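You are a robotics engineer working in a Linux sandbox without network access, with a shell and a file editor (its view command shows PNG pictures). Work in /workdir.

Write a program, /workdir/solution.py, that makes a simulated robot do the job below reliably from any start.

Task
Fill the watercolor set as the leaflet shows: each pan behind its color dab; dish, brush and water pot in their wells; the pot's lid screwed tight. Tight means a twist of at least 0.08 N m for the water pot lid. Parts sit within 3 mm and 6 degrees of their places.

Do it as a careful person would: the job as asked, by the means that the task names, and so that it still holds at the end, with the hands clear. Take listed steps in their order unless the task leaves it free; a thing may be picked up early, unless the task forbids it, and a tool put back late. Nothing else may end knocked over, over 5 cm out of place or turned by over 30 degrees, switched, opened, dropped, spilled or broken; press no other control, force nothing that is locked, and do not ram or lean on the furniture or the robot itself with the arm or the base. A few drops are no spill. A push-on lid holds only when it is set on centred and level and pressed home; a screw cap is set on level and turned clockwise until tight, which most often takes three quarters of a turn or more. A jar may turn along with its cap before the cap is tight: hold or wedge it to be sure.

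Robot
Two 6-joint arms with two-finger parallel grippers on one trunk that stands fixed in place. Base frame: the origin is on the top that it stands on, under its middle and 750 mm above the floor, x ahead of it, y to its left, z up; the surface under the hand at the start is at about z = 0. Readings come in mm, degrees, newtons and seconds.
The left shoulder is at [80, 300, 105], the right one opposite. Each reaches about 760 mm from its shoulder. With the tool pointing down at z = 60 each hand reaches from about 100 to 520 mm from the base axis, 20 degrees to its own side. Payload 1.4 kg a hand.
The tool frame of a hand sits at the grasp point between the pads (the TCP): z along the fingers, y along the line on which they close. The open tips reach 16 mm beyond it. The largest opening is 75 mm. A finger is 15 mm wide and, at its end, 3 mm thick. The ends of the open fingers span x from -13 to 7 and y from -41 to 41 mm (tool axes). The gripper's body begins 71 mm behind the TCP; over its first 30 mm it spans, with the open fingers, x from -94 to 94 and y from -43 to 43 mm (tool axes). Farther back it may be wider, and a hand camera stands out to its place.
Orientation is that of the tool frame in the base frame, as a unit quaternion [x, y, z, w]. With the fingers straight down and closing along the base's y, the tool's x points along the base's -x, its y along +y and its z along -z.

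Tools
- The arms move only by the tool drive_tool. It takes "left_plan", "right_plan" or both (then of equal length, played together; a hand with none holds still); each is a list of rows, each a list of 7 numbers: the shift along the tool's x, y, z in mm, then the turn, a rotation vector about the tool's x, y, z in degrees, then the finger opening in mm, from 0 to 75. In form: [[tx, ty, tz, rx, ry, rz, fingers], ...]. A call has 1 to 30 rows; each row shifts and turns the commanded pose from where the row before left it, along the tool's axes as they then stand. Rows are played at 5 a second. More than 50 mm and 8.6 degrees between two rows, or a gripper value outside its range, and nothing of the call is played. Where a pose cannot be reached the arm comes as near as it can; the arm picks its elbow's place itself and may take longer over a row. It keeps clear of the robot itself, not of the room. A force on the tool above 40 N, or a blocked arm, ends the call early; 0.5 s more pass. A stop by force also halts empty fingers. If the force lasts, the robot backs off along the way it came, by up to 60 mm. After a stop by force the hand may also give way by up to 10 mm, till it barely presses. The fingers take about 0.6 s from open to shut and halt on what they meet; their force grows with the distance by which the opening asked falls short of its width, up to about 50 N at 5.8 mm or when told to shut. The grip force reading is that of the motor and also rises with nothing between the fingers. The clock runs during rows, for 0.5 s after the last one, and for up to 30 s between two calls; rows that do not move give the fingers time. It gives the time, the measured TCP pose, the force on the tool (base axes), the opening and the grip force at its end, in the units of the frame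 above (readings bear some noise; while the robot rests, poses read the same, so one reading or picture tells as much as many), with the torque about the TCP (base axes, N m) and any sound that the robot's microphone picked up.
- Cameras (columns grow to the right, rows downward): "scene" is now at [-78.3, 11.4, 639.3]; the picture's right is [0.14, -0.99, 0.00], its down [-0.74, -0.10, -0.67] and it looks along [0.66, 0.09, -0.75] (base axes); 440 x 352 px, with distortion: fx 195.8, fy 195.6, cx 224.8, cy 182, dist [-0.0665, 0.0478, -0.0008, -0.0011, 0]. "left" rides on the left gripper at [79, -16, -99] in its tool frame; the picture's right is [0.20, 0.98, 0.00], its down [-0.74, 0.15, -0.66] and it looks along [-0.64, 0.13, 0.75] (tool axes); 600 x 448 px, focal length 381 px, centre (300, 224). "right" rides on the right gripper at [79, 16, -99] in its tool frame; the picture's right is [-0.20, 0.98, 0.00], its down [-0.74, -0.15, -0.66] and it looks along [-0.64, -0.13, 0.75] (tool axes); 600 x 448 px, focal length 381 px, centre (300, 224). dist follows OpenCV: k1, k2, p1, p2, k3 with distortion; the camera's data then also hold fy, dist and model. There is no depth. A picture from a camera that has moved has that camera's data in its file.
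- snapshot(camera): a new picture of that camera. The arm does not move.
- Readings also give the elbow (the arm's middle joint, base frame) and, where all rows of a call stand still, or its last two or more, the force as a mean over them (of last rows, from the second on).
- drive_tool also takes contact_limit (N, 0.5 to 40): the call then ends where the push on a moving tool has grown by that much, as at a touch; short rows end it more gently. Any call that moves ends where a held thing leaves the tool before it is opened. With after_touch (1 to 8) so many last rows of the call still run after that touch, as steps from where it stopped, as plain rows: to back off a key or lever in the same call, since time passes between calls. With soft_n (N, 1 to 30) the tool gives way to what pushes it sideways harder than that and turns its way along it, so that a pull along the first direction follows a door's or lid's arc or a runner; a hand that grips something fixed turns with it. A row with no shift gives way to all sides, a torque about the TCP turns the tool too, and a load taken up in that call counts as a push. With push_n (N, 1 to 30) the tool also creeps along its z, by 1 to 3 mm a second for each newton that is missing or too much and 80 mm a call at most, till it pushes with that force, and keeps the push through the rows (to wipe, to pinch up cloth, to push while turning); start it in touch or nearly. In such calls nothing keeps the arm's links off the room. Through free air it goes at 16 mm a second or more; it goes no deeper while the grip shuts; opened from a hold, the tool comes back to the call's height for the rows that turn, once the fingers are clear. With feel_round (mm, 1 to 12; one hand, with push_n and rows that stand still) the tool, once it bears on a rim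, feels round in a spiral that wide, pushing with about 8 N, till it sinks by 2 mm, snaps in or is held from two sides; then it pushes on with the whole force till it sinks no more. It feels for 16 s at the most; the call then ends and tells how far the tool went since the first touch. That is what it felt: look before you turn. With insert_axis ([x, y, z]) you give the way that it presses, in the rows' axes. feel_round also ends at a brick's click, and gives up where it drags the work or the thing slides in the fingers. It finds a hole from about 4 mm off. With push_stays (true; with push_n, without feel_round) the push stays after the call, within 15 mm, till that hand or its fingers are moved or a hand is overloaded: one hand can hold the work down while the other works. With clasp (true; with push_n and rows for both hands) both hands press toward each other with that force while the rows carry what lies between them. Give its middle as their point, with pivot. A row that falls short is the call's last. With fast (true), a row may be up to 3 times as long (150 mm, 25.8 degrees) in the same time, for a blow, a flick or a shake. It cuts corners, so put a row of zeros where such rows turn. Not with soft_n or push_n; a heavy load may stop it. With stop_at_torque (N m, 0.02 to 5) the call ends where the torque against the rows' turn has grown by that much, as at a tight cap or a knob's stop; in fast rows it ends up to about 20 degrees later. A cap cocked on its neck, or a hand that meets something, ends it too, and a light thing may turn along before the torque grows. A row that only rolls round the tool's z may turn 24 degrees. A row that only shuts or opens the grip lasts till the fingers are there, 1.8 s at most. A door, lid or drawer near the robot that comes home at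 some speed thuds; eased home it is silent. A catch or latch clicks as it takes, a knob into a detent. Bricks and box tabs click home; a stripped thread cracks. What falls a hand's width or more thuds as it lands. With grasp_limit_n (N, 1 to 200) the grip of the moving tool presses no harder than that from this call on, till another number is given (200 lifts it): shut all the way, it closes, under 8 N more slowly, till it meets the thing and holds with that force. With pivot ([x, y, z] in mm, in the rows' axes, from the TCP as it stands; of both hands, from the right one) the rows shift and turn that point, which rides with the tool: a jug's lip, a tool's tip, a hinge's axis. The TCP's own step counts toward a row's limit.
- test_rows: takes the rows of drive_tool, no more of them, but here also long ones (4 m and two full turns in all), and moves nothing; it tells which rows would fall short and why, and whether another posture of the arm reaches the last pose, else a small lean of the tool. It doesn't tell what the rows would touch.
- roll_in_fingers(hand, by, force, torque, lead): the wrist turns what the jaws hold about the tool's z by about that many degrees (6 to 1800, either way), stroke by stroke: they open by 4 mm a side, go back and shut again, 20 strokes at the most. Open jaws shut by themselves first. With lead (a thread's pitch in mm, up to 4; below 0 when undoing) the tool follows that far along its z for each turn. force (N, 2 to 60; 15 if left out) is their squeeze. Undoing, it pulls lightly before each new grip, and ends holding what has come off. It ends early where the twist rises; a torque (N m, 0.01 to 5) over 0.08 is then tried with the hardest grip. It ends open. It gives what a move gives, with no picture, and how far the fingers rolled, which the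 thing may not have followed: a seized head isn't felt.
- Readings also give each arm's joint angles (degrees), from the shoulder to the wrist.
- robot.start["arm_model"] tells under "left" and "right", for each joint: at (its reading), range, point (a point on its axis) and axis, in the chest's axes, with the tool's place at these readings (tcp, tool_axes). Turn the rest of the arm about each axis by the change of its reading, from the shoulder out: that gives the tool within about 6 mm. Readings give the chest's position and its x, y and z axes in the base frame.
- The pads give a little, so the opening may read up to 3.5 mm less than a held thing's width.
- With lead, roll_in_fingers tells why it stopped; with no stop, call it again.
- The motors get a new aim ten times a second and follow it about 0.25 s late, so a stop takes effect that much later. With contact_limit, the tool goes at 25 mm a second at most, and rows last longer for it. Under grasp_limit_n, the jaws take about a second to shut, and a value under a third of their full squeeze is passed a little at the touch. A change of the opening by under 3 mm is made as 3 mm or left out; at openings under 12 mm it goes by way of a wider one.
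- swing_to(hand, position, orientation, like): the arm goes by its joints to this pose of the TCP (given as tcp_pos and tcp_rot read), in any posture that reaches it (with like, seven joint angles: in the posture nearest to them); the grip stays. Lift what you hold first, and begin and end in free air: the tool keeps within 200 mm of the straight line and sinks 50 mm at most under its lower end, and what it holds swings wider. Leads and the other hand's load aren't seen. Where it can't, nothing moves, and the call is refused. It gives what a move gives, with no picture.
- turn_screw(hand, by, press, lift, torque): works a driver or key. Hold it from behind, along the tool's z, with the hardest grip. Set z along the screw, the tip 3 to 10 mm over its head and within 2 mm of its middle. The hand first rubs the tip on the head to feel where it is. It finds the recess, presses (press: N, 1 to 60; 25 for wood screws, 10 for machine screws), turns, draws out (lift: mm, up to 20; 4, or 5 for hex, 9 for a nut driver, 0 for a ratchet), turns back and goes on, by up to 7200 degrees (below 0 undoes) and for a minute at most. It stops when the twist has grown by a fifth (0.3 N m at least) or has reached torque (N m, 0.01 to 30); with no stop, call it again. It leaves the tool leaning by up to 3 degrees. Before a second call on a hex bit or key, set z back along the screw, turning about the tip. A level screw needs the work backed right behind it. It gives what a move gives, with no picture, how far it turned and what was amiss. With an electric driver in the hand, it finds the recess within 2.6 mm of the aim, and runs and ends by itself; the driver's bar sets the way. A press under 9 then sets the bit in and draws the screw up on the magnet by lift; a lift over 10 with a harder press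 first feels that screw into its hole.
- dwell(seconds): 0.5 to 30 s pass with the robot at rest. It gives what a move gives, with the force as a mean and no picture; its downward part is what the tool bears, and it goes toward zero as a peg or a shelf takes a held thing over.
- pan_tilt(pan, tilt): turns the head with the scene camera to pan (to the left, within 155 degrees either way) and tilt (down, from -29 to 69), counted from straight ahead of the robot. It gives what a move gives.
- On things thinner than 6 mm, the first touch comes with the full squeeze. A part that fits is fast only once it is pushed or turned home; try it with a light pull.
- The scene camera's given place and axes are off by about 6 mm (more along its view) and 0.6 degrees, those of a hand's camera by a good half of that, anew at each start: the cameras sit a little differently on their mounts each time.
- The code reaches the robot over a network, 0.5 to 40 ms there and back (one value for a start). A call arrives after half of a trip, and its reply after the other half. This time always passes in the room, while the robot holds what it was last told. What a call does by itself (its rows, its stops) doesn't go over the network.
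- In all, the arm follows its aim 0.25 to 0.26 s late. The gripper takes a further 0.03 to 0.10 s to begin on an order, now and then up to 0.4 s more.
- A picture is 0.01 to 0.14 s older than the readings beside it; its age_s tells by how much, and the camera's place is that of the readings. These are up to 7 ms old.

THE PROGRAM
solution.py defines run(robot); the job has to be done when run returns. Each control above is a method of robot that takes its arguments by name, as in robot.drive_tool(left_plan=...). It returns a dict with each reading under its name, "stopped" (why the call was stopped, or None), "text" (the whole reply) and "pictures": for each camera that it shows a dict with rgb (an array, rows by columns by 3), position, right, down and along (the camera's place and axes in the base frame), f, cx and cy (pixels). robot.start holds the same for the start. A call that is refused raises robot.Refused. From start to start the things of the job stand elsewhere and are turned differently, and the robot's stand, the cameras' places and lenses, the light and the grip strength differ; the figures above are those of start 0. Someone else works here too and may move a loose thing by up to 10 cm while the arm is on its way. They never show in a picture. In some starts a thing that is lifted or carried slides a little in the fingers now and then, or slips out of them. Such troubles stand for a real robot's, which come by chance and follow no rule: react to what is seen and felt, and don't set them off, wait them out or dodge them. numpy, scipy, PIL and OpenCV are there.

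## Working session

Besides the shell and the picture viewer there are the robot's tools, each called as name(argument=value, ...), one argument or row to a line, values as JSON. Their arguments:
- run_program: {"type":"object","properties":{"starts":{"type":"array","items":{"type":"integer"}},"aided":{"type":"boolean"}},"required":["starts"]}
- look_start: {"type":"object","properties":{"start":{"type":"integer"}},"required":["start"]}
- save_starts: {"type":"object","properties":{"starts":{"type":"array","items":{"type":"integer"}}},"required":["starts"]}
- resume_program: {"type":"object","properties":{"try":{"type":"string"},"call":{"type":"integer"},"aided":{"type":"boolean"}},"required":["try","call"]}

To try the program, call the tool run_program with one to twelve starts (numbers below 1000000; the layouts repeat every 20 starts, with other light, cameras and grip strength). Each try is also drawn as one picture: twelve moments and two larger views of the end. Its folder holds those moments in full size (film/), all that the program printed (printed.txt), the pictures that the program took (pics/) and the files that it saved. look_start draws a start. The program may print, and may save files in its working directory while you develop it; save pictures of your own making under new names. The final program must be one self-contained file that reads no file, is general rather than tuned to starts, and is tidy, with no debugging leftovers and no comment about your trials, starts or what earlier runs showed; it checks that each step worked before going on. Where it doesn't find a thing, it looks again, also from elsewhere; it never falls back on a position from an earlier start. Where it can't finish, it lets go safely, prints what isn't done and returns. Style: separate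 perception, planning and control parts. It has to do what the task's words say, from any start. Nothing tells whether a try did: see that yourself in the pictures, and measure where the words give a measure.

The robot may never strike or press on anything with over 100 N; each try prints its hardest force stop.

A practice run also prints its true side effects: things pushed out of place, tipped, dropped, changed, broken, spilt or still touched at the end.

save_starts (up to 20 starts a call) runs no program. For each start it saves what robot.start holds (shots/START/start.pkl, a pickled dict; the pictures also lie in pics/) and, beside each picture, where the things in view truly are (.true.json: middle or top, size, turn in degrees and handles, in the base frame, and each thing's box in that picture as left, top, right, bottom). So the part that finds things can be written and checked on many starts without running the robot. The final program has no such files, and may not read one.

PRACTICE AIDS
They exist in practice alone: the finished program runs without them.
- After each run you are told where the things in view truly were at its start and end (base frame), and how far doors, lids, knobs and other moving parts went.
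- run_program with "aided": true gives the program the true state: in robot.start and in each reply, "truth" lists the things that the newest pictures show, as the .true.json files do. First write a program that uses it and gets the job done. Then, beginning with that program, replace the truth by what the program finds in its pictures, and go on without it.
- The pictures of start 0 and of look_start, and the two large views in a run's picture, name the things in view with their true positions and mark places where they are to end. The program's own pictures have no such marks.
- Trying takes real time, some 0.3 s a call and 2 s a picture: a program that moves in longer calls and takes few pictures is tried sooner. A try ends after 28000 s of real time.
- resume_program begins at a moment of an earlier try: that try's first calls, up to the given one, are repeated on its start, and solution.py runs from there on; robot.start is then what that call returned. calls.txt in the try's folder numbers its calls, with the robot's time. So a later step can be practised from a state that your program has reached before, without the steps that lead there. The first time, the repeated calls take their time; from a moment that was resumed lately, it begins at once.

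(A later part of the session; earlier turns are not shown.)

```bash
cd /workdir; cat src/p3*.py src/p4*.py
```

```text
# ======================================================================================
# Perception: the holder, the board and the fingers as landmarks
# ======================================================================================

def holder_edges():
    pieces = [rectangle_edges((0, 0), HOLDER_HALF, HOLDER_TOP, -WOODIER, 9),
              rectangle_edges(BRUSH_WELL, BRUSH_WELL_HALF, HOLDER_TOP, WOODIER, 8),
              rectangle_edges(POT_WELL, POT_WELL_HALF, HOLDER_TOP, WOODIER, 5),
              ring_edges(DISH_WELL, DISH_WELL_RADIUS, HOLDER_TOP, WOODIER, 30)]
    for x, y in PAN_WELLS:
        pieces.append(rectangle_edges((x, y), PAN_WELL_HALF, HOLDER_TOP, WOODIER, 8, corner=3))
        pieces.append(rectangle_edges((x + DAB_OFFSET, y), DAB_HALF, HOLDER_TOP, ANY_CHANGE, 9, corner=3.2))
    return Edges.join(pieces)


LANDMARKS = Edges.join([holder_edges(),
                        rectangle_edges(BOARD_MIDDLE, BOARD_HALF - BOARD_RIM, BOARD_TOP + 0.3, WOODIER, 9)])
HOLDER_SOLID = Solid(box_corners(HOLDER_HALF, 0, HOLDER_TOP), -0.5)


def find_holder(data):
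    """The set frame in the base frame as the head camera shows it, or None: wood amid the board's green.
    Colors are measured against the pale table's."""
    cell, xs, ys = 4, np.arange(-60.0, 760, 4), np.arange(-720.0, 720, 4)
    ground = np.stack([*np.meshgrid(xs, ys, indexing="ij"), np.full((len(xs), len(ys)), HOLDER_TOP - 5)], axis=-1)
    local = (ground - data["position"]) @ np.array([data["right"], data["down"], data["along"]]).T
    lens = np.array([[data["f"], 0, data["cx"]], [0, data.get("fy", data["f"]), data["cy"]], [0, 0, 1]])
    pixels = cv2.projectPoints(local.reshape(-1, 3), np.zeros(3), np.zeros(3), lens, data.get("dist"))[0]
    pixels = np.where(local[..., 2:] > 100, pixels.reshape(*ground.shape[:2], 2), -1).astype(np.float32)
    colors = cv2.remap(data["rgb"], pixels, None, cv2.INTER_LINEAR)
    exposed = colors[(colors.min(axis=-1) > 0) & (colors.max(axis=-1) < 250)]
    table = np.median(exposed[np.argsort(exposed.sum(axis=1))[int(0.7 * len(exposed)):]], axis=0)
    red, green, blue = np.log((colors + 8.0) / (table + 8)).transpose(2, 0, 1)
    wood = np.clip((red - blue - 0.1) / 0.15, 0, 1) * np.clip((red - green - 0.03) / 0.08, 0, 1)
    cloth = np.clip((green - red - 0.01) / 0.05, 0, 1) * (np.abs(green + 0.85) < 0.55)

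    best = (0.0, None)
    window = np.stack(np.meshgrid(*[np.arange(-50, 51) * cell] * 2, indexing="ij"), axis=-1)
    for yaw in range(-30, 31, 3):
        beyond = np.abs(window @ turn((0, 0, yaw))[:2, :2]) - HOLDER_HALF
        inside, around = beyond.max(axis=-1) < 0, (beyond.max(axis=-1) > 8) & (beyond.max(axis=-1) < 36)
        score = (cv2.filter2D(wood - cloth, -1, inside / inside.sum(), borderType=cv2.BORDER_CONSTANT)
                 .clip(0) * cv2.filter2D(cloth - wood, -1, around / around.sum(), borderType=cv2.BORDER_CONSTANT))
        i, j = np.unravel_index(score.argmax(), score.shape)
        if score[i, j] > best[0]:
            best = (score[i, j], flat_pose(xs[i], ys[j], 0, yaw))
    return best[1] if best[0] > 0.3 else None


def finger_edges(gap, eye):
    counts, spans = (10, 12, 2, 4, 16), ((0.25, 0.92), (0.08, 0.95), (0.35, 0.65), (0.25, 0.85), (0.04, 0.6))
    outwards = ((0, 1, 0), (0, 1, 0), (0, 0, 1), (0, -1, 0), (0, -1, 0))
    pieces = []
    for side in (1, -1):
        outline = (FINGER_OUTLINE + (0, gap / 2, 0)) * (1, side, 1)
        shown = 5 if gap / 2 - side * eye[1] > 6 else 3
        pieces += [line_edges(outline[i], outline[i + 1], np.multiply(outwards[i], (1, side, 1)), BRIGHTER,
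                              counts[i], spans[i]) for i in range(shown)]
    return Edges.join(pieces)


def find_mount(shots, nominal):
    """The camera's pose in the frame of the fingers, from pairs of picture data and finger opening."""
    views = [(Picture(data, nominal), lambda eye, gap=gap: finger_edges(gap, eye)) for data, gap in shots]
    shifts = np.array(list(itertools.product(np.arange(-9, 9.1, 1.5), repeat=3)))
    scores = 0
    for picture, model in views:
        edges = model(picture.eye)
        pixels = picture.project(edges.points[:, None] + shifts)
        scores = scores + picture.match(pixels, picture.trace(edges)[1], edges.change)
    fit = fit_edges(views, pose(shifts[scores.argmax()]), spread([3] * 3, [0.25] * 3), expected=np.eye(4))
    return inverse(fit.pose) @ nominal


def locate(picture, doubt, solids):
    """Fits the landmarks to a picture whose camera pose is this doubtful; the fit's pose is the set's."""
    landmarks = LANDMARKS.select(in_sight(LANDMARKS.points, picture.eye, solids))
    views = [(picture, lambda eye: landmarks)]
    edges = landmarks.select(picture.shows(landmarks.points))
    if len(edges.points) < 15:
        return Fit(np.eye(4), np.zeros((6, 6)), 0.0, 0.0, 0)
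    middle = picture.on_plane(picture.project(edges.points).mean(axis=0), HOLDER_TOP)
    twists = np.random.default_rng(0).multivariate_normal(np.zeros(6), doubt, 40)
    guesses = [nudged(np.eye(4), twist) for twist in twists]
    shifts = np.array([picture.project(place_points(guess, middle)) - picture.project(middle) for guess in guesses])
    radius = min(3 * shifts.std(axis=0).max(), 110)
    fits = [fit_edges(views, np.eye(4), doubt, (10, 6, 3, 2))]
    if radius > 12 and (fits[0].support < 0.8 or radius > 30):
        few, starts = edges.select(slice(None, None, 1 + len(edges.points) // 150)), []
        for guess, shift in list(zip(guesses, shifts))[:int(radius / 2)]:
            guess = picture.swing(place_points(guess, middle), -shift) @ guess
            shift, score = picture.best_shift(few.placed(guess), radius, 4)
            starts.append((score, picture.swing(middle, shift) @ guess))
        starts.sort(key=lambda start: -start[0])
        fits += [fit_edges(views, start, doubt, (14, 12, 10, 6, 3, 2), np.eye(4)) for _, start in starts[:8]]
    return max(fits, key=lambda fit: fit.support)


# ======================================================================================
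# Perception: the parts
# ======================================================================================

def turned_around(rotations, step, span=360):
    """Each of these rotations, followed by turns about the vertical."""
    return [turn((0, 0, yaw)) @ rotation for rotation in rotations for yaw in range(0, span, step)]


class Shape:
    """A part's form in its own frame, whose origin is the middle of its underside."""
    name = ""
    half, height, rounding = (0.0, 0.0), 0.0, 0.0  # an upright box whose upright edges are rounded
    symmetry = 1                                   # how many turns about z leave the part as it is
    axis = None                                    # the axis about which a turn doesn't show, if any
    grip_height, grip_force = 0.0, 20.0            # where and how hard the fingertips take it
    patch, tint_share = 40, 0.4                    # a patch this wide shows at least this share of its tint
    play = spread([1.5] * 3, [2.5] * 3)            # how far it may lie off when it is about in its seat
    mark, mark_contrast = None, 0.0                # an inner edge that tells its top from its underside

    def __init__(self):
        self.round = self.rounding > 0
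        self.corners = (cylinder_corners(self.rounding, 0, self.height) if self.round
                        else box_corners(self.half, 0, self.height))
        self.middle = UP * self.height / 2
        self.turns = [flat_pose(0, 0, 0, 360 * k / self.symmetry) for k in range(self.symmetry)]
        self.upright = [np.eye(3)] if self.round else turned_around([np.eye(3)], 15, 360 // self.symmetry)
        self.unusual = (turned_around([turn((0, tilt, 0)) for tilt in (14, 26, 38)], 45)
                        + turned_around([turn((0, 90, 0))], 15, 180))
        self.flipped = pose(UP * self.height, turn((180, 0, 0)))

    def edges(self, eye):
        """The edges of the upright part, as seen from this point of its frame."""
        raise NotImplementedError

    def bare_edges(self, eye):
        """The edges that show however the part lies to the light."""
        if self.round:
            return cylinder_edges(self.rounding, 0.06 * self.height, 0.95 * self.height, eye, 44, True)
        return box_edges(self.half, 0.3, self.height - 0.4, eye, 3, True)

    def model(self, frame):
        return self.edges if frame[2, 2] > 0.6 else self.bare_edges

    def edges_at(self, frame, eye):
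        return self.model(frame)(place_points(inverse(frame), eye)).placed(frame)

    def tinted(self, tone):
        """Which of these colors (logarithms of their ratio to the board's) the part may have."""
        raise NotImplementedError

    def guesses(self, cells):
        """Lists of (place, rotation) to try for a patch of tinted cells: the usual poses first."""
        return [[(cells.mean(axis=0), rotation) for rotation in group] for group in (self.upright, self.unusual)]

    def right_way_up(self, picture, fit):
        """The fit, turned over if the face that the picture shows is not the one that it should show."""
        if self.mark is None:
            return fit
        side = np.sign(self.mark.points[0, 2] - self.middle[2])
        view = place_points(inverse(fit.pose), picture.eye) - self.middle
        expected = view[2] * side > 0
        mark = self.mark.placed(fit.pose if expected else fit.pose @ self.flipped)
        mark = mark.select(picture.shows(mark.points))
        if abs(view[2]) - self.height / 2 < (view @ view) / 380 or len(mark.points) < 0.6 * len(self.mark.points):
            return fit
        pixels, normals = picture.trace(mark)
        contrasts = picture.crossings(pixels, normals, mark.change, 2)[1][:, 0] / (sample(picture.rgb, pixels).mean(axis=1) + 10)
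        seen = contrasts.clip(0, 0.15).mean() > self.mark_contrast
        return fit if seen == expected else fit_resting(picture, self, fit.pose @ self.flipped)

    def rest_height(self, rotation, middles):
        """How high the part's middle lies over each of these places when the part touches the ground."""
        points = np.vstack([(self.corners - self.middle) * (share, share, 1) for share in (1, 0.7, 0.35)]) @ rotation.T
        x, y = (np.asarray(middles)[..., None, k] + points[:, k] for k in (0, 1))
        return np.max(ground_height(x, y) - points[:, 2], axis=-1)

    def nearest_turn(self, frame, other):
        """Of the poses that look like frame, the one that is turned least against other."""
        return max((frame @ step for step in self.turns), key=lambda option: np.sum(option[:3, :3] * other[:3, :3]))

    def apart(self, first, second):
        """Distance and angle between two poses, as far as they can be told apart."""
        distance = np.linalg.norm(place_points(first, self.middle) - place_points(second, self.middle))
        if self.axis is None:
            return distance, apart(self.nearest_turn(first, second), second)[1]
        return distance, angle_between(first[:3, self.axis], second[:3, self.axis])

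    def at(self, middle, rotation):
        return pose(middle - rotation @ self.middle, rotation)

    def resting_on_ray(self, picture, pixel, rotation):
        """The nearest pose with this rotation that touches the ground and has its middle at this pixel."""
        middles = picture.on_plane(pixel, np.arange(65.0, 0, -1)[:, None])
        heights = self.rest_height(rotation, middles)
        first = np.argmax(heights >= middles[:, 2])
        return self.at(picture.on_plane(pixel, min(heights[first], middles[first, 2] + 1)), rotation)


def whitish(tone):
    return (tone.min(axis=-1) > 0.25) & (np.abs(tone[..., 0] - tone[..., 2] - 0.12) < 0.25)


class Pan(Shape):
    name, half, height, symmetry, grip_height = "pan", (16.0, 11.0), 14.0, 2, 9.5
    patch, tint_share = 36, 0.07
    RIM, PAINT = rectangle_edges((0, 0), half, 13.5, -WHITER, 3), rectangle_edges((0, 0), (14.7, 9.7), 13.85, WHITER, 3)
    mark, mark_contrast = PAINT, 0.055

    def __init__(self):
        super().__init__()
        self.unusual = (turned_around([turn((22, 0, 0)), turn((0, 22, 0))], 15)
                        + turned_around([turn((90, 0, 0)), turn((0, 90, 0))], 15, 180))

    def edges(self, eye):
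        outline = box_edges(self.half, 0.3, 13.5, eye, 4)
        if unit(eye - UP * self.height)[2] < 0.2:
            return outline
        grazed = (eye[2] - self.height) / (eye @ eye) < 1 / 300  # the far rim is then too thin to be seen
        rims = [rim.select(rim.outward @ unit(eye) > (-0.35 if grazed else -1)) for rim in (self.RIM, self.PAINT)]
        return Edges.join([outline.select((outline.points[:, 2] < 13) | grazed), *rims])

    def tinted(self, tone):
        return whitish(tone)


class Dish(Shape):
    name, half, height, rounding, symmetry, grip_height = "dish", (26.0, 26.0), 15.0, 26.0, 24, 9.0
    axis = 2
    mark, mark_contrast = ring_edges((0, 0), 22.9, 14.3, BRIGHTER, 20), 0.018

    def edges(self, eye):
        outline = cylinder_edges(25.95, 0.8, 14.2, eye, 44)
        return Edges.join([outline, self.mark]) if unit(eye - UP * self.height)[2] > 0.15 else outline

    def tinted(self, tone):
        return whitish(tone)


class Lid(Shape):
    name, half, height, rounding, symmetry, grip_height = "lid", (16.5, 16.5), 12.0, 16.5, 24, 5.0
    axis, grip_force = 2, 35.0
    patch, tint_share = 26, 0.5
    TOP = ring_edges((0, 0), 16.27, 11.15, -BRIGHTER, 30)
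    mark, mark_contrast = ring_edges((0, 0), 13.6, 0.2, BRIGHTER, 20), 0.08

    def edges(self, eye):
        outline = cylinder_edges(16.47, 0.25, 11.45, eye, 44)
        return Edges.join([outline, self.TOP.select((self.TOP.outward @ unit(eye) > 0.3) & (eye[2] > 30))])

    def tinted(self, tone):
        return (tone[..., 1] < -0.12) & (tone[..., 0] - tone[..., 1] > 0.05) & (np.ptp(tone, axis=-1) < 0.35)


class Pot(Shape):
    name, half, height, symmetry, grip_height = "water pot", (18.0, 18.0), 41.0, 4, 21.0
    tint_share = 0.33
    SHOULDER, NECK_RADIUS = 31.0, 12.4
    BODY, NECK = Solid(box_corners(half, 0, SHOULDER), -0.5), Solid(cylinder_corners(NECK_RADIUS, SHOULDER, 41), 0.5)
    MOUTH = Edges.join([ring_edges((0, 0), 9.4, 40.2, BRIGHTER, 22), ring_edges((0, 0), 12.4, 40.2, ANY_CHANGE, 16)])

    def __init__(self):
        super().__init__()
        self.unusual = turned_around([turn((0, tilt, 0)) for tilt in (25, 65, 90, 115)], 15)

    def bare_edges(self, eye):
        return self.edges(eye, True)

    def edges(self, eye, creases=False):
        body = box_edges(self.half, 0, self.SHOULDER, eye, 3, creases)
        neck = cylinder_edges(self.NECK_RADIUS, self.SHOULDER, self.height, eye, 16)
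        neck = self.MOUTH if unit(eye - UP * self.height)[2] > 0.25 else neck.select(neck.points[:, 2] > self.SHOULDER)
        return Edges.join([body.select(in_sight(body.points, eye, [self.NECK])),
                           neck.select(in_sight(neck.points, eye, [self.BODY]))])

    def right_way_up(self, picture, fit):
        """The body is nearly a cube, so the neck is tried on each of its faces."""
        if fit.pose[2, 2] > 0.99 and fit.support > 0.85:
            return fit
        body, fits = pose(UP * self.SHOULDER / 2), []
        for vector in ((90, 0, 0), (-90, 0, 0), (0, 90, 0), (0, -90, 0), (180, 0, 0)):
            other = fit.pose @ body @ pose(rotation=turn(vector)) @ inverse(body)
            pixel = picture.project(place_points(other, self.middle))
            fits.append(fit_resting(picture, self, self.resting_on_ray(picture, pixel, other[:3, :3])))
        best = max(fits, key=lambda other: other.merit)
        return best if best.merit > fit.merit + 1 else fit

    def tinted(self, tone):
        red, green, blue = np.moveaxis(tone, -1, 0)
        return (green - red > 0.02) & (blue - red > 0.12) & (np.abs(blue - green - 0.17) < 0.13)


class Brush(Shape):
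    """Lies along its x axis, with the hairs toward +x."""
    name, half, height, grip_height = "brush", (70.0, 4.0), 8.0, 3.5
    axis, tint_share = 0, 0.13
    play = spread([0.6, 4, 0.5], [0.5] * 3)
    FROM_SHAFT = pose((0, 0, 4), turn((0, 90, 0)))

    def guesses(self, cells):
        along = np.r_[cv2.fitLine(cells[:, :2].astype(np.float32), cv2.DIST_HUBER, 0, 0.1, 0.01)[:2, 0], 0]
        yaw = np.degrees(np.arctan2(along[1], along[0]))
        rotations = [turn((0, 0, yaw + extra)) for extra in (-3, 0, 3, 177, 180, 183)]
        return [[(cells.mean(axis=0) + rotation[:, 0] * offset, rotation)
                 for rotation in rotations for offset in (-20, 0, 20, 40, 60)]]

    def edges(self, eye):
        eye = place_points(inverse(self.FROM_SHAFT), eye)
        pieces = [cone_sides((3.8, 3.8), (-70, 30), eye, YELLOWER, 24),
                  cone_sides((3.9, 3.4), (30, 52), eye, ANY_CHANGE, 4),
                  cone_sides((3.1, 0.5), (58, 70), eye, ANY_CHANGE, 3)]
        for z, radius, change in ((-69.7, 3.8, -YELLOWER), (30, 4.0, BRIGHTER), (52.1, 3.4, -WHITER)):
            ring = ring_edges((0, 0), radius, z, change, 16)
            facing = ring.outward @ unit(eye * (1, 1, 0)) * (-1 if eye[2] < z < 0 else 1)
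            pieces.append(ring._replace(outward=np.tile(UP, (16, 1))).select(facing > 0.6))
        return Edges.join(pieces).placed(self.FROM_SHAFT)

    bare_edges = edges

    def unrolled(self, frame):
        """The same pose of the shaft, with the frame's y axis level."""
        aside = unit(np.cross(UP, frame[:3, 0]))
        return self.at(place_points(frame, self.middle), np.c_[frame[:3, 0], aside, np.cross(frame[:3, 0], aside)])

    def tinted(self, tone):
        return (tone[..., 2] - tone[..., 0] > 0.17) & (tone[..., 2] - tone[..., 1] > 0.2) & (tone[..., 1] < 0.35)


PAN, DISH, BRUSH, POT, LID = Pan(), Dish(), Brush(), Pot(), Lid()


class Ground:
    """A picture laid onto the work area, cell by cell, with its colors measured against the board's."""
    CELL, LEVEL, RANGE = 2.0, 20.0, 320.0
    GRAZING = 0.35  # a view that rises by less than this tells little
    POINTS = np.stack(np.meshgrid(np.arange(-220, 165, CELL), np.arange(-560, 560, CELL), [LEVEL], indexing="ij"),
                      axis=-1)[:, :, 0]

    def __init__(self, picture, board_color):
        self.picture = picture
        points = self.POINTS.reshape(-1, 3)
        shown = np.linalg.norm(points - picture.eye, axis=1) < self.RANGE
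        shown[shown] = picture.shows(points[shown])
        self.shown = shown.reshape(self.POINTS.shape[:2])
        picture.blockers.append(HOLDER_SOLID)
        self.pixels = picture.project(self.POINTS)
        colors = sample(picture.rgb, self.pixels)
        behind = picture.on_plane(self.pixels, BOARD_TOP)[..., :2] - BOARD_MIDDLE
        beyond = (np.abs(behind) - BOARD_HALF).max(axis=-1)
        on_mat = self.shown & (beyond < -10) & ((np.abs(self.POINTS[..., :2]) - HOLDER_HALF).max(axis=-1) > 25)
        self.board_color = np.median(colors[on_mat], axis=0) if on_mat.sum() > 500 else board_color
        self.tones = self.tone(colors)
        brightness = cv2.GaussianBlur(self.tones.mean(axis=-1), (0, 0), 0.8)
        rough = cv2.morphologyEx(brightness, cv2.MORPH_GRADIENT, np.ones((3, 3))) > 0.1
        rough &= (beyond > 16) & (cv2.erode(self.shown.astype(np.uint8), np.ones((7, 7))) > 0)
        rough = (cv2.dilate(rough.astype(np.uint8), np.ones((7, 7))) > 0) & (behind[..., 0] < BOARD_HALF[0])
        self.notable = (beyond < -3) | rough

    def tone(self, colors):
        return np.log((colors + 10) / (self.board_color + 10)).astype(np.float32)

    def covered_by(self, corners, margin):
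        """The cells that a convex body hides."""
        feet = (self.picture.on_plane(self.picture.project(corners), self.LEVEL) - self.POINTS[0, 0]) / self.CELL
        hull = cv2.convexHull(feet[:, 1::-1].round().clip(-2000, 2000).astype(np.int32))
        mask = cv2.fillConvexPoly(np.zeros(self.shown.shape, np.uint8), hull, 1)
        return cv2.polylines(mask, [hull], True, 1, int(2 * margin / self.CELL) + 1) > 0

    def hide(self, corners):
        """Takes a known body out of the search, along with what lies behind it."""
        self.shown &= ~self.covered_by(corners, 2)
        self.picture.blockers.append(Solid(corners, 0.5))

    def search(self, shape):
        """Yields the poses of the parts of this shape that the picture shows."""
        tinted = shape.tinted(self.tones) & (self.notable | (shape not in (PAN, DISH)))
        tinted &= unit(self.picture.eye - self.POINTS)[..., 2] > self.GRAZING
        for _ in range(24 if shape is PAN else 6):
            tinted &= self.shown
            share, around = (cv2.blur(tinted.astype(np.float32), (int(size * shape.patch / self.CELL),) * 2)
                             for size in (1, 2.2))
            if share.max() < shape.tint_share:
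                return
            salience = np.where(share < shape.tint_share, -1, share - around * (shape is LID))
            peak = self.POINTS[np.unravel_index(salience.argmax(), share.shape)]
            near = np.linalg.norm(self.POINTS - peak, axis=-1) < 0.75 * shape.patch
            found = self._identify(shape, self.POINTS[near & tinted])
            if found is None:
                tinted &= ~near
            else:
                yield found
                self.hide(place_points(found, shape.corners))

    def _identify(self, shape, cells):
        picture = self.picture
        radius = (0.6 if shape is DISH else 0.35) * shape.patch * picture.focal / np.linalg.norm(cells[0] - picture.eye)
        good, rival = [], 0.0  # an unusual pose has to fit clearly better than the usual ones did
        for group in shape.guesses(cells):
            ranked = []
            for place, rotation in group:
                guess = shape.resting_on_ray(picture, picture.project(place), rotation)
                edges = shape.edges_at(guess, picture.eye)
                shift, score = picture.best_shift(edges, radius, 2.5)
                ranked.append((score / np.sqrt(len(edges.points)), picture.project(place) + shift, rotation))
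            ranked.sort(key=lambda guess: -guess[0])
            fits = [fit_resting(picture, shape, shape.resting_on_ray(picture, *guess[1:])) for guess in ranked[:4]]
            fits += [fit_resting(picture, shape, fit.pose) for fit in fits if fit.support > 0.5 and fit.pose[2, 2] < 0.995]
            fits = [shape.right_way_up(picture, fit) for fit in fits if fit.support > 0.45]
            good += [fit for fit in fits if self.bears_out(shape, fit) and fit.support > rival]
            if any(fit.pose[2, 2] > 0.6 for fit in good):
                break
            rival = 0.1 + max([fit.support for fit in fits if fit.pose[2, 2] > 0.6], default=0)
        return max(good, key=lambda fit: fit.merit).pose if good else None

    def bears_out(self, shape, fit, expected=None):
        """Whether a fit is well supported, shows enough of the part and has the part's tint. An unusual pose
        takes more proof, one that was expected less."""
        eye = place_points(inverse(fit.pose), self.picture.eye)
        care = 0.0 if fit.pose[2, 2] > 0.99 else 0.05 if shape is POT else 0.1
        least_count = ((0.7 if expected is None else 0.5) + care) * len(shape.model(fit.pose)(eye).points)
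        if expected is not None and np.all(np.less(shape.apart(fit.pose, expected), (4, 6))):
            care = care / 2 - 0.06
        if fit.support < 0.7 + care or fit.weakest < 0.38 + care or fit.count < least_count:
            return False
        if shape is PAN and np.abs(fit.pose[2, :3]).max() < 0.99 and unit(eye)[2] < 0.4:
            return False
        return self.has_tint(shape, fit.pose)

    def has_tint(self, shape, frame):
        covered = self.covered_by(place_points(frame, shape.corners), 0) & self.shown
        return shape.tinted(self.tones[covered]).sum() > 0.5 * shape.tint_share * covered.sum()

    def paint(self, frame, half):
        """The tone of a flat patch that lies in this frame's xy plane, or None if it is hidden."""
        grid = np.array(list(itertools.product(*[np.linspace(-h, h, 6) for h in half], [0.0])))
        facing = unit(self.picture.eye - frame[:3, 3]) @ frame[:3, 2] > 0.3
        color = self.picture.color_at(place_points(frame, grid)) if facing else None
        return None if color is None else self.tone(color)


def fit_part(picture, shape, guess, deviations, reaches=(8, 4, 2)):
    """Fits a shape whose middle may be shifted and turned by so much from where the guess has it."""
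    def model(eye):
        edges = shape.model(guess)(eye + shape.middle)
        return edges._replace(points=edges.points - shape.middle)

    fit = fit_edges([(picture, model)], guess @ pose(shape.middle), deviations, reaches)
    return fit._replace(pose=fit.pose @ pose(-shape.middle))


def fit_resting(picture, shape, guess):
    """Fits a shape freely, then prefers the pose that lies flat on the ground if it fits as well."""
    free = fit_part(picture, shape, guess, spread([6, 6, 4], [7, 7, 10]), (10, 8, 4, 2))
    if shape is BRUSH:  # so thin that a picture hardly tells its distance
        frame = BRUSH.unrolled(free.pose)
        pixel = picture.project(place_points(frame, shape.middle))
        free = free._replace(pose=shape.resting_on_ray(picture, pixel, frame[:3, :3]))
    lowest = np.abs(free.pose[2, :3]).argmax()
    lean = np.cross(free.pose[:3, lowest] * np.sign(free.pose[2, lowest]), UP)
    if np.linalg.norm(lean) > 0.2:
        return free
    level = turn(unit(lean) * np.degrees(np.arcsin(np.linalg.norm(lean)))) @ free.pose[:3, :3]
    middle = place_points(free.pose, shape.middle)
    start = shape.resting_on_ray(picture, picture.project(middle), level)
    if np.linalg.norm(place_points(start, shape.middle) - middle) > 13:
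        return free
    flat = fit_part(picture, shape, start, spread([4, 4, 0.3], [0.3, 0.3, 6]), (4, 2))
    return flat if flat.support > free.support - 0.08 else free
```

```bash
cd /workdir; cat src/p5*.py; cat src/p7*.py
```

```text
# ======================================================================================
# Perception: what lies where
# ======================================================================================

class Tone:
    """A color that is averaged over pictures; close and steep views count most."""

    def __init__(self):
        self.total, self.weight = np.zeros(3), 0.0

    def add(self, ground, frame, half):
        tone = ground.paint(frame, half)
        if tone is not None:
            view = (ground.picture.eye - frame[:3, 3]) / 200
            weight = (view @ frame[:3, 2] / (view @ view)) ** 4
            self.total, self.weight = self.total + weight * tone, self.weight + weight

    def differs_from(self, other):
        if not (self.weight and other.weight):
            return 1.0
        first, second = (np.exp(0.7 * tone.total / tone.weight) for tone in (self, other))
        change = first / first.mean() - second / second.mean()
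        return float(np.hypot(np.linalg.norm(change), 0.7 * np.log(first.mean() / second.mean())))


@dataclass(eq=False)
class Part:
    shape: Shape
    pose: np.ndarray
    range: float = np.inf  # from how far a picture has confirmed the pose
    paint: Tone = field(default_factory=Tone)

    @property
    def confirmed(self):
        return self.range < np.inf

    @property
    def middle(self):
        return place_points(self.pose, self.shape.middle)

    @property
    def corners(self):
        return place_points(self.pose, self.shape.corners)


@dataclass(eq=False)
class Seat:
    """Where a part belongs, and how deep it sinks in there."""
    name: str
    shape: Shape
    goal: np.ndarray
    depth: float
    travel: float = 0.0  # how much of the depth it has to be screwed down
    base: "Seat" = None  # the seat that has to be filled first
    dab: Tone = field(default_factory=Tone)

    @property
    def landing(self):
        return shifted(self.goal, UP * self.travel)

    def holds(self, frame):
        distance, angle = self.shape.apart(frame, self.goal)
        return distance < 2.3 and angle < 4.0

    def bears(self, frame):
        """Whether a part with this pose rests on the seat, be it screwed down or not."""
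        offset = place_points(frame, self.shape.middle) - place_points(self.landing, self.shape.middle)
        return np.hypot(*offset[:2]) < 3 and -self.travel - 3 < offset[2] < 2.5 and self.shape.apart(frame, self.goal)[1] < 6


def make_seats():
    """The seats in the leaflet's order."""
    def well(name, shape, middle, depth, yaw=0):
        return Seat(name, shape, flat_pose(*middle, HOLDER_TOP - depth, yaw), depth)

    seats = [well(f"pan {k % 6 + 1} of the {('back', 'front')[k // 6]} row", PAN, middle, PAN_WELL_DEPTH)
             for k, middle in enumerate(PAN_WELLS)]
    seats += [well("dish", DISH, DISH_WELL, DISH_WELL_DEPTH), well("brush", BRUSH, BRUSH_WELL, BRUSH_WELL_DEPTH, -90),
              well("water pot", POT, POT_WELL, POT_WELL_DEPTH)]
    pot = seats[-1]
    return seats + [Seat("lid", LID, shifted(pot.goal, UP * (POT.height - LID_DEPTH)), LID_DEPTH, LID_TRAVEL, pot)]


class Scene:
    """The parts that lie about or sit in their seats, as last seen."""
    SURE_RANGE = 270  # a part that is in full view this near is either recognized or gone

    def __init__(self):
        self.seats = make_seats()
        self.parts = []
        self.carried = []
        self.lost = []  # places where a part was last known to be

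    def all_of(self, shape):
        return [part for part in self.parts + self.carried if part.shape is shape]

    def is_missing(self, shape):
        return len(self.all_of(shape)) < sum(seat.shape is shape for seat in self.seats)

    def forget(self, part):
        self.parts.remove(part)
        self.lost.append(part.middle)

    def take(self, part):
        self.parts.remove(part)
        self.carried.append(part)

    def put(self, part, expected):
        self.carried.remove(part)
        self.parts.append(part)
        part.pose, part.range = expected, np.inf

    def part_for(self, seat):
        """The part that belongs in this seat, or None if it hasn't been found."""
        parts = self.all_of(seat.shape)
        if seat.shape is not PAN or not parts:
            return min(parts, key=lambda part: np.linalg.norm(part.middle), default=None)
        seats = [other for other in self.seats if other.shape is PAN]
        costs = np.array([[other.dab.differs_from(part.paint) ** 2 for part in parts] for other in seats])
        return {seats[i]: parts[j] for i, j in zip(*linear_sum_assignment(costs))}.get(seat)

    def seat_for(self, part):
        return max(self.seats, key=lambda seat: (self.part_for(seat) is part, seat.shape is part.shape))

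    def is_filled(self, seat):
        part = self.part_for(seat)
        return part is not None and part.confirmed and seat.holds(part.pose)

    def in_the_way(self, seat, part):
        """Another part that lies on the seat, or None."""
        middle, reach = seat.goal[:3, 3], np.abs(seat.goal[:2, :2] @ seat.shape.half) + 1
        for other in self.parts:
            points = np.vstack([other.corners + share * (other.middle - other.corners) for share in (0.15, 0.5, 1)])
            over = (np.abs(points - middle)[:, :2] < reach).all(axis=1) & (points[:, 2] > middle[2])
            if other is not part and over.any() and not self.seat_for(other).holds(other.pose):
                return other
        return None

    def solids(self, margin):
        return [HOLDER_SOLID] + [Solid(part.corners, margin) for part in self.parts]

    def observe(self, ground):
        """Brings the known parts up to date with a picture, and takes in those that are new in it."""
        eye, confirmed = ground.picture.eye, list(self.carried)
        for part in sorted(self.parts, key=lambda part: np.linalg.norm(part.middle - eye)):
            if self._check(ground, part):
                confirmed.append(part)
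            if part in self.parts:
                ground.hide(part.corners)
        for shape in (POT, DISH, LID, PAN, BRUSH):
            for found in ground.search(shape):
                part = Part(shape, found)
                self._read_paint(ground, part)
                unseen = [other for other in self.all_of(shape) if other not in confirmed]
                if unseen and not self.is_missing(shape):  # the one most like it may have been moved here
                    min(unseen, key=lambda other: other.paint.differs_from(part.paint)).range = np.inf
                self.parts.append(part)
                confirmed.append(part)
        for seat in self.seats:
            if seat.shape is PAN:
                seat.dab.add(ground, shifted(seat.goal, (DAB_OFFSET, 0, seat.depth)), np.multiply(DAB_HALF, 0.6))

    def _check(self, ground, part):
        """Measures a known part anew if the picture shows it well; forgets it if it is gone."""
        picture, shape = ground.picture, part.shape
        distance = np.linalg.norm(part.middle - picture.eye)
        points = shape.edges_at(part.pose, picture.eye).points
        points = points[points[:, 2] > ground_height(*part.middle[:2]) - 1]
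        share = picture.shows(points).mean() if len(points) and distance < Ground.RANGE else 0
        if share < 0.6:
            return False
        distance *= 2 if unit(picture.eye - part.middle)[2] < Ground.GRAZING else 1
        found = self._seated(ground, shape, part.pose)
        if found is None:
            fit = fit_resting(picture, shape, part.pose)
            if fit.support > 0.45:
                fit = shape.right_way_up(picture, fit)
            if not ground.bears_out(shape, fit, part.pose):
                plain_view = share > 0.75 and distance < min(self.SURE_RANGE, part.range + 80)
                if plain_view and not (fit.support > 0.55 and ground.has_tint(shape, fit.pose)):
                    self.forget(part)
                return False
            found = fit.pose
        if distance < part.range + 30:
            part.pose, part.range = found, distance
        self._read_paint(ground, part)
        return True

    def _seated(self, ground, shape, frame):
        """The part's pose if the picture shows it in the seat near this pose, else None."""
        for seat in self.seats:
            if seat.shape is shape and shape.apart(frame, seat.goal)[0] < 12:
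                goal = shape.nearest_turn(seat.goal, frame)
                fit = fit_part(ground.picture, shape, goal, shape.play, (10, 6, 3, 2)[shape is not BRUSH:])
                if fit.support > 0.7 and fit.count > 20 and ground.has_tint(shape, goal):
                    if seat.holds(fit.pose):
                        return goal
                    if shape is BRUSH:
                        return fit.pose
        return None

    @staticmethod
    def _read_paint(ground, part):
        if part.shape is PAN:
            part.paint.add(ground, part.pose @ pose(UP * PAN.height), (11, 6.5))


# ======================================================================================
# Control: one arm
# ======================================================================================

class Setback(Exception):
    """A step did not work; the job looks at the scene again and goes on from there."""


class Arm:
    """Drives one arm by true tool poses in the set frame, and takes calibrated pictures with its camera."""

    def __init__(self, robot, hand, base):
        self.robot, self.hand = robot, hand
        self.chain = Chain(robot.start["arm_model"][hand], np.array(robot.start["chest position"]))
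        self.calibration = Calibration(self.chain, base)
        self._read(robot.start)
        self.aim, self.opening = self.reading, self.gap
        self.load, self.held = None, None  # the part in the fingers, and its pose in the tool frame
        self.lens = robot.start["pictures"][hand]
        axes = Rotation.from_matrix(np.array([self.lens[name] for name in ("right", "down", "along")]).T).as_matrix()
        self.mount = inverse(self.reading) @ pose(self.lens["position"], axes)
        self.board_color = np.array([90.0, 100.0, 95.0])
        self.foot = place_points(base, self.chain.foot * (1, 1, 0))
        side = np.sign(self.chain.foot[1])
        outward = side * np.degrees(np.arcsin(np.clip((300 - side * self.foot[1]) / 220, 0.1, 0.9)))
        self.parking = flat_pose(*self.foot, outward) @ pose((220, 0, 130), pointing_down(0, 5))
        inward = np.degrees(np.arctan2(-self.foot[1], -self.foot[0])) / 2
        self._midway = flat_pose(*self.foot, inward) @ pose((330, 0, 55), pointing_down(inward / -2, 5))
        self.fixes = 0  # how many pictures have calibrated the arm
        self.barred = []  # tool poses that have not worked
        self._rough = inverse(base), np.eye(4)
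        self._fell_short = False

    def _read(self, reply):
        hand = self.hand
        self.reading = pose(reply[f"{hand}_tcp_pos"], Rotation.from_quat(reply[f"{hand}_tcp_rot"]).as_matrix())
        self.gap = reply[f"{hand}_finger_gap"]
        self.force, self.torque = np.array(reply[f"{hand}_wrist_force"]), np.array(reply[f"{hand}_ft_torque"])

    @property
    def tool(self):
        return self.calibration.true_pose(self.reading)

    @property
    def yaw(self):
        return np.degrees(np.arctan2(-self.tool[1, 0], -self.tool[0, 0]))

    def room(self, tools):
        """By about how many degrees each of a stack of tool poses keeps within the arm's reach."""
        room = self.chain.solve(self._rough[0] @ tools @ self._rough[1])[1]
        for barred in self.barred:
            distances = np.linalg.norm(tools[..., :3, 3] - barred[:3, 3], axis=-1)
            chords = np.linalg.norm(tools[..., :3, :3] - barred[:3, :3], axis=(-2, -1))
            room = np.minimum(room, distances / 2 + 25 * chords - 8)
        return room

    def within_reach(self, tools):
        """These tool poses, each shifted and tilted a little where that brings it within reach."""
        tools, steps = np.array(tools), np.diag([4, 4, 0, 1.5, 1.5, 0])
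        for _ in range(15):
            for index in np.flatnonzero(self.room(tools) < 1):
                options = np.array([nudged(tools[index], step) for step in (*steps, *-steps)])
                tools[index] = options[self.room(options).argmax()]
        return tools

    def joints_for(self, tools):
        return self.chain.solve(self._rough[0] @ tools @ self._rough[1])[0]

    def tool_for(self, joints):
        return inverse(self._rough[0]) @ self.chain.forward(joints)[0] @ inverse(self._rough[1])

    def drive(self, aims, opening=None, step=30.0, swing=8.0, **options):
        """Commands the arm through these readings and lets it come to rest; tells whether it got through."""
        self.opening = float(np.clip(self.opening if opening is None else opening, 0, FULL_OPENING))
        rows, before = [], self.reading
        for aim in aims:
            twist = twist_between(self.aim, aim)
            count = int(np.ceil(max(np.linalg.norm(twist[:3]) / step, np.linalg.norm(twist[3:]) / swing, 0.01)))
            for _ in range(count):
                axes = self.aim[:3, :3]
                rows.append([*map(float, np.r_[twist[:3] @ axes, twist[3:] @ axes] / count), self.opening])
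                self.aim = nudged(self.aim, twist / count)
        rows.append([0.0] * 6 + [self.opening])
        for some in np.array_split(rows, int(np.ceil(len(rows) / 30))):
            reply = self.robot.drive_tool(**{f"{self.hand}_plan": some.tolist()}, **options)
            self._read(reply)
            self._fell_short = "out of reach" in reply["text"]
            if reply["stopped"] or self._fell_short:
                self.aim = self.reading
                break
        self.calibration.moved(apart(before, self.reading)[0] + 3 * apart(before, self.reading)[1])
        return not reply["stopped"]

    def follow(self, tools, opening=None, **options):
        """Moves the tool through these true poses; tells whether nothing stopped it."""
        free = self.drive([self.calibration.reading_for(tool) for tool in tools], opening, **options)
        if self.load and not self.has_load():
            raise Setback(f"the {self.load.shape.name} has slipped out of the fingers")
        if self._fell_short and np.any(np.greater(apart(self.tool, tools[-1]), 4)):
            self.barred.append(tools[-1])
            raise Setback(f"the {self.hand} arm cannot reach there")
        return free

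    def trust_reading(self, share):
        """Takes this share of the present lag for lasting, so that later commands make up for it."""
        self.aim = nudged(self.aim, share * twist_between(self.aim, self.reading))

    def settle(self, tool, distance=1.2, angle=0.8, **options):
        """Corrects the soft arm's lag until the tool is this near to the pose."""
        for _ in range(3):
            if np.all(np.less(apart(self.tool, tool), (distance, angle))):
                break
            if apart(self.aim, self.calibration.reading_for(tool))[0] < 0.1:
                self.trust_reading(0.7)
            if not self.follow([tool], **options):
                break

    def ease_load(self, frames):
        """Brings the load exactly to the first of these poses, then slowly through the others."""
        first, *others = np.array(frames) @ inverse(self.held)
        self.settle(first)
        self.follow(others, step=2.5, swing=3.0)

    def grip(self, force):
        self.drive([], 0, grasp_limit_n=force)

    def snapshot(self):
        return self.robot.snapshot(camera=self.hand)["pictures"][self.hand]

    def calibrate_mount(self):
        """Finds the camera's place on the hand from the fingers' outlines at several openings."""
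        shots = [(self.lens, self.robot.start[f"{self.hand}_finger_gap"])]
        for opening in (70, 50, Lookouts.GAP):
            self.drive([], opening)
            shots.append((self.snapshot(), self.gap))
        self.mount = find_mount(shots, self.mount)

    def picture(self, solids):
        """A picture with its true camera pose, and whether that agrees with the landmarks not hidden by the solids."""
        tool = self.tool
        picture = Picture(self.snapshot(), tool @ self.mount)

        def block_with_hand(load_too):
            pieces = [(piece, 1.2) for piece in finger_pieces(self.load_width() if self.load else self.gap)]
            if self.load and load_too:
                pieces.append((place_points(self.held, self.load.shape.corners), 3.0))
            picture.blockers = [Solid(place_points(tool, corners), margin) for corners, margin in pieces]

        block_with_hand(True)
        fit = locate(picture, self.calibration.doubt(self.reading), solids)
        located = fit.support > 0.68 and fit.count >= 25 if self.fixes > 2 else fit.support > 0.78 and fit.count >= 120
        if located:
            self.fixes += 1
            self.calibration.learn(self.reading, inverse(fit.pose) @ tool, fit.information)
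            self._rough = self.calibration.rough_reading(self._midway)
            tool = inverse(fit.pose) @ tool
            picture.camera = tool @ self.mount
        block_with_hand(False)
        return picture, located or (self.fixes > 2 and (fit.count < 40 or fit.support > 0.55))

    def measure_load(self, picture):
        """Finds how the load lies in the fingers; it can slide along their faces and turn between them."""
        shape, tool = self.load.shape, picture.camera @ inverse(self.mount)
        axes = np.kron(np.eye(2), tool[:3, :3])
        fast, slid = (fit_part(picture, shape, tool @ self.held, axes @ deviations @ axes.T, reaches)
                      for deviations, reaches in ((spread([0.25] * 3, [0.5] * 3), (4, 2)),
                                                  (spread([3, 0.8, 3], [1.5, 8, 2]), (16, 12, 8, 4, 2))))
        fit = fast if fast.support > slid.support - 0.04 else slid
        if fit.support > 0.6:
            self.held = inverse(tool) @ fit.pose
        return fit

    def has_load(self):
        return self.load is not None and self.gap > max(self.load_width() - 6, 3)

    @property
    def load_pose(self):
        return self.tool @ self.held

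    def load_width(self):
        return np.ptp(place_points(self.held, self.load.shape.corners)[:, 1])
```

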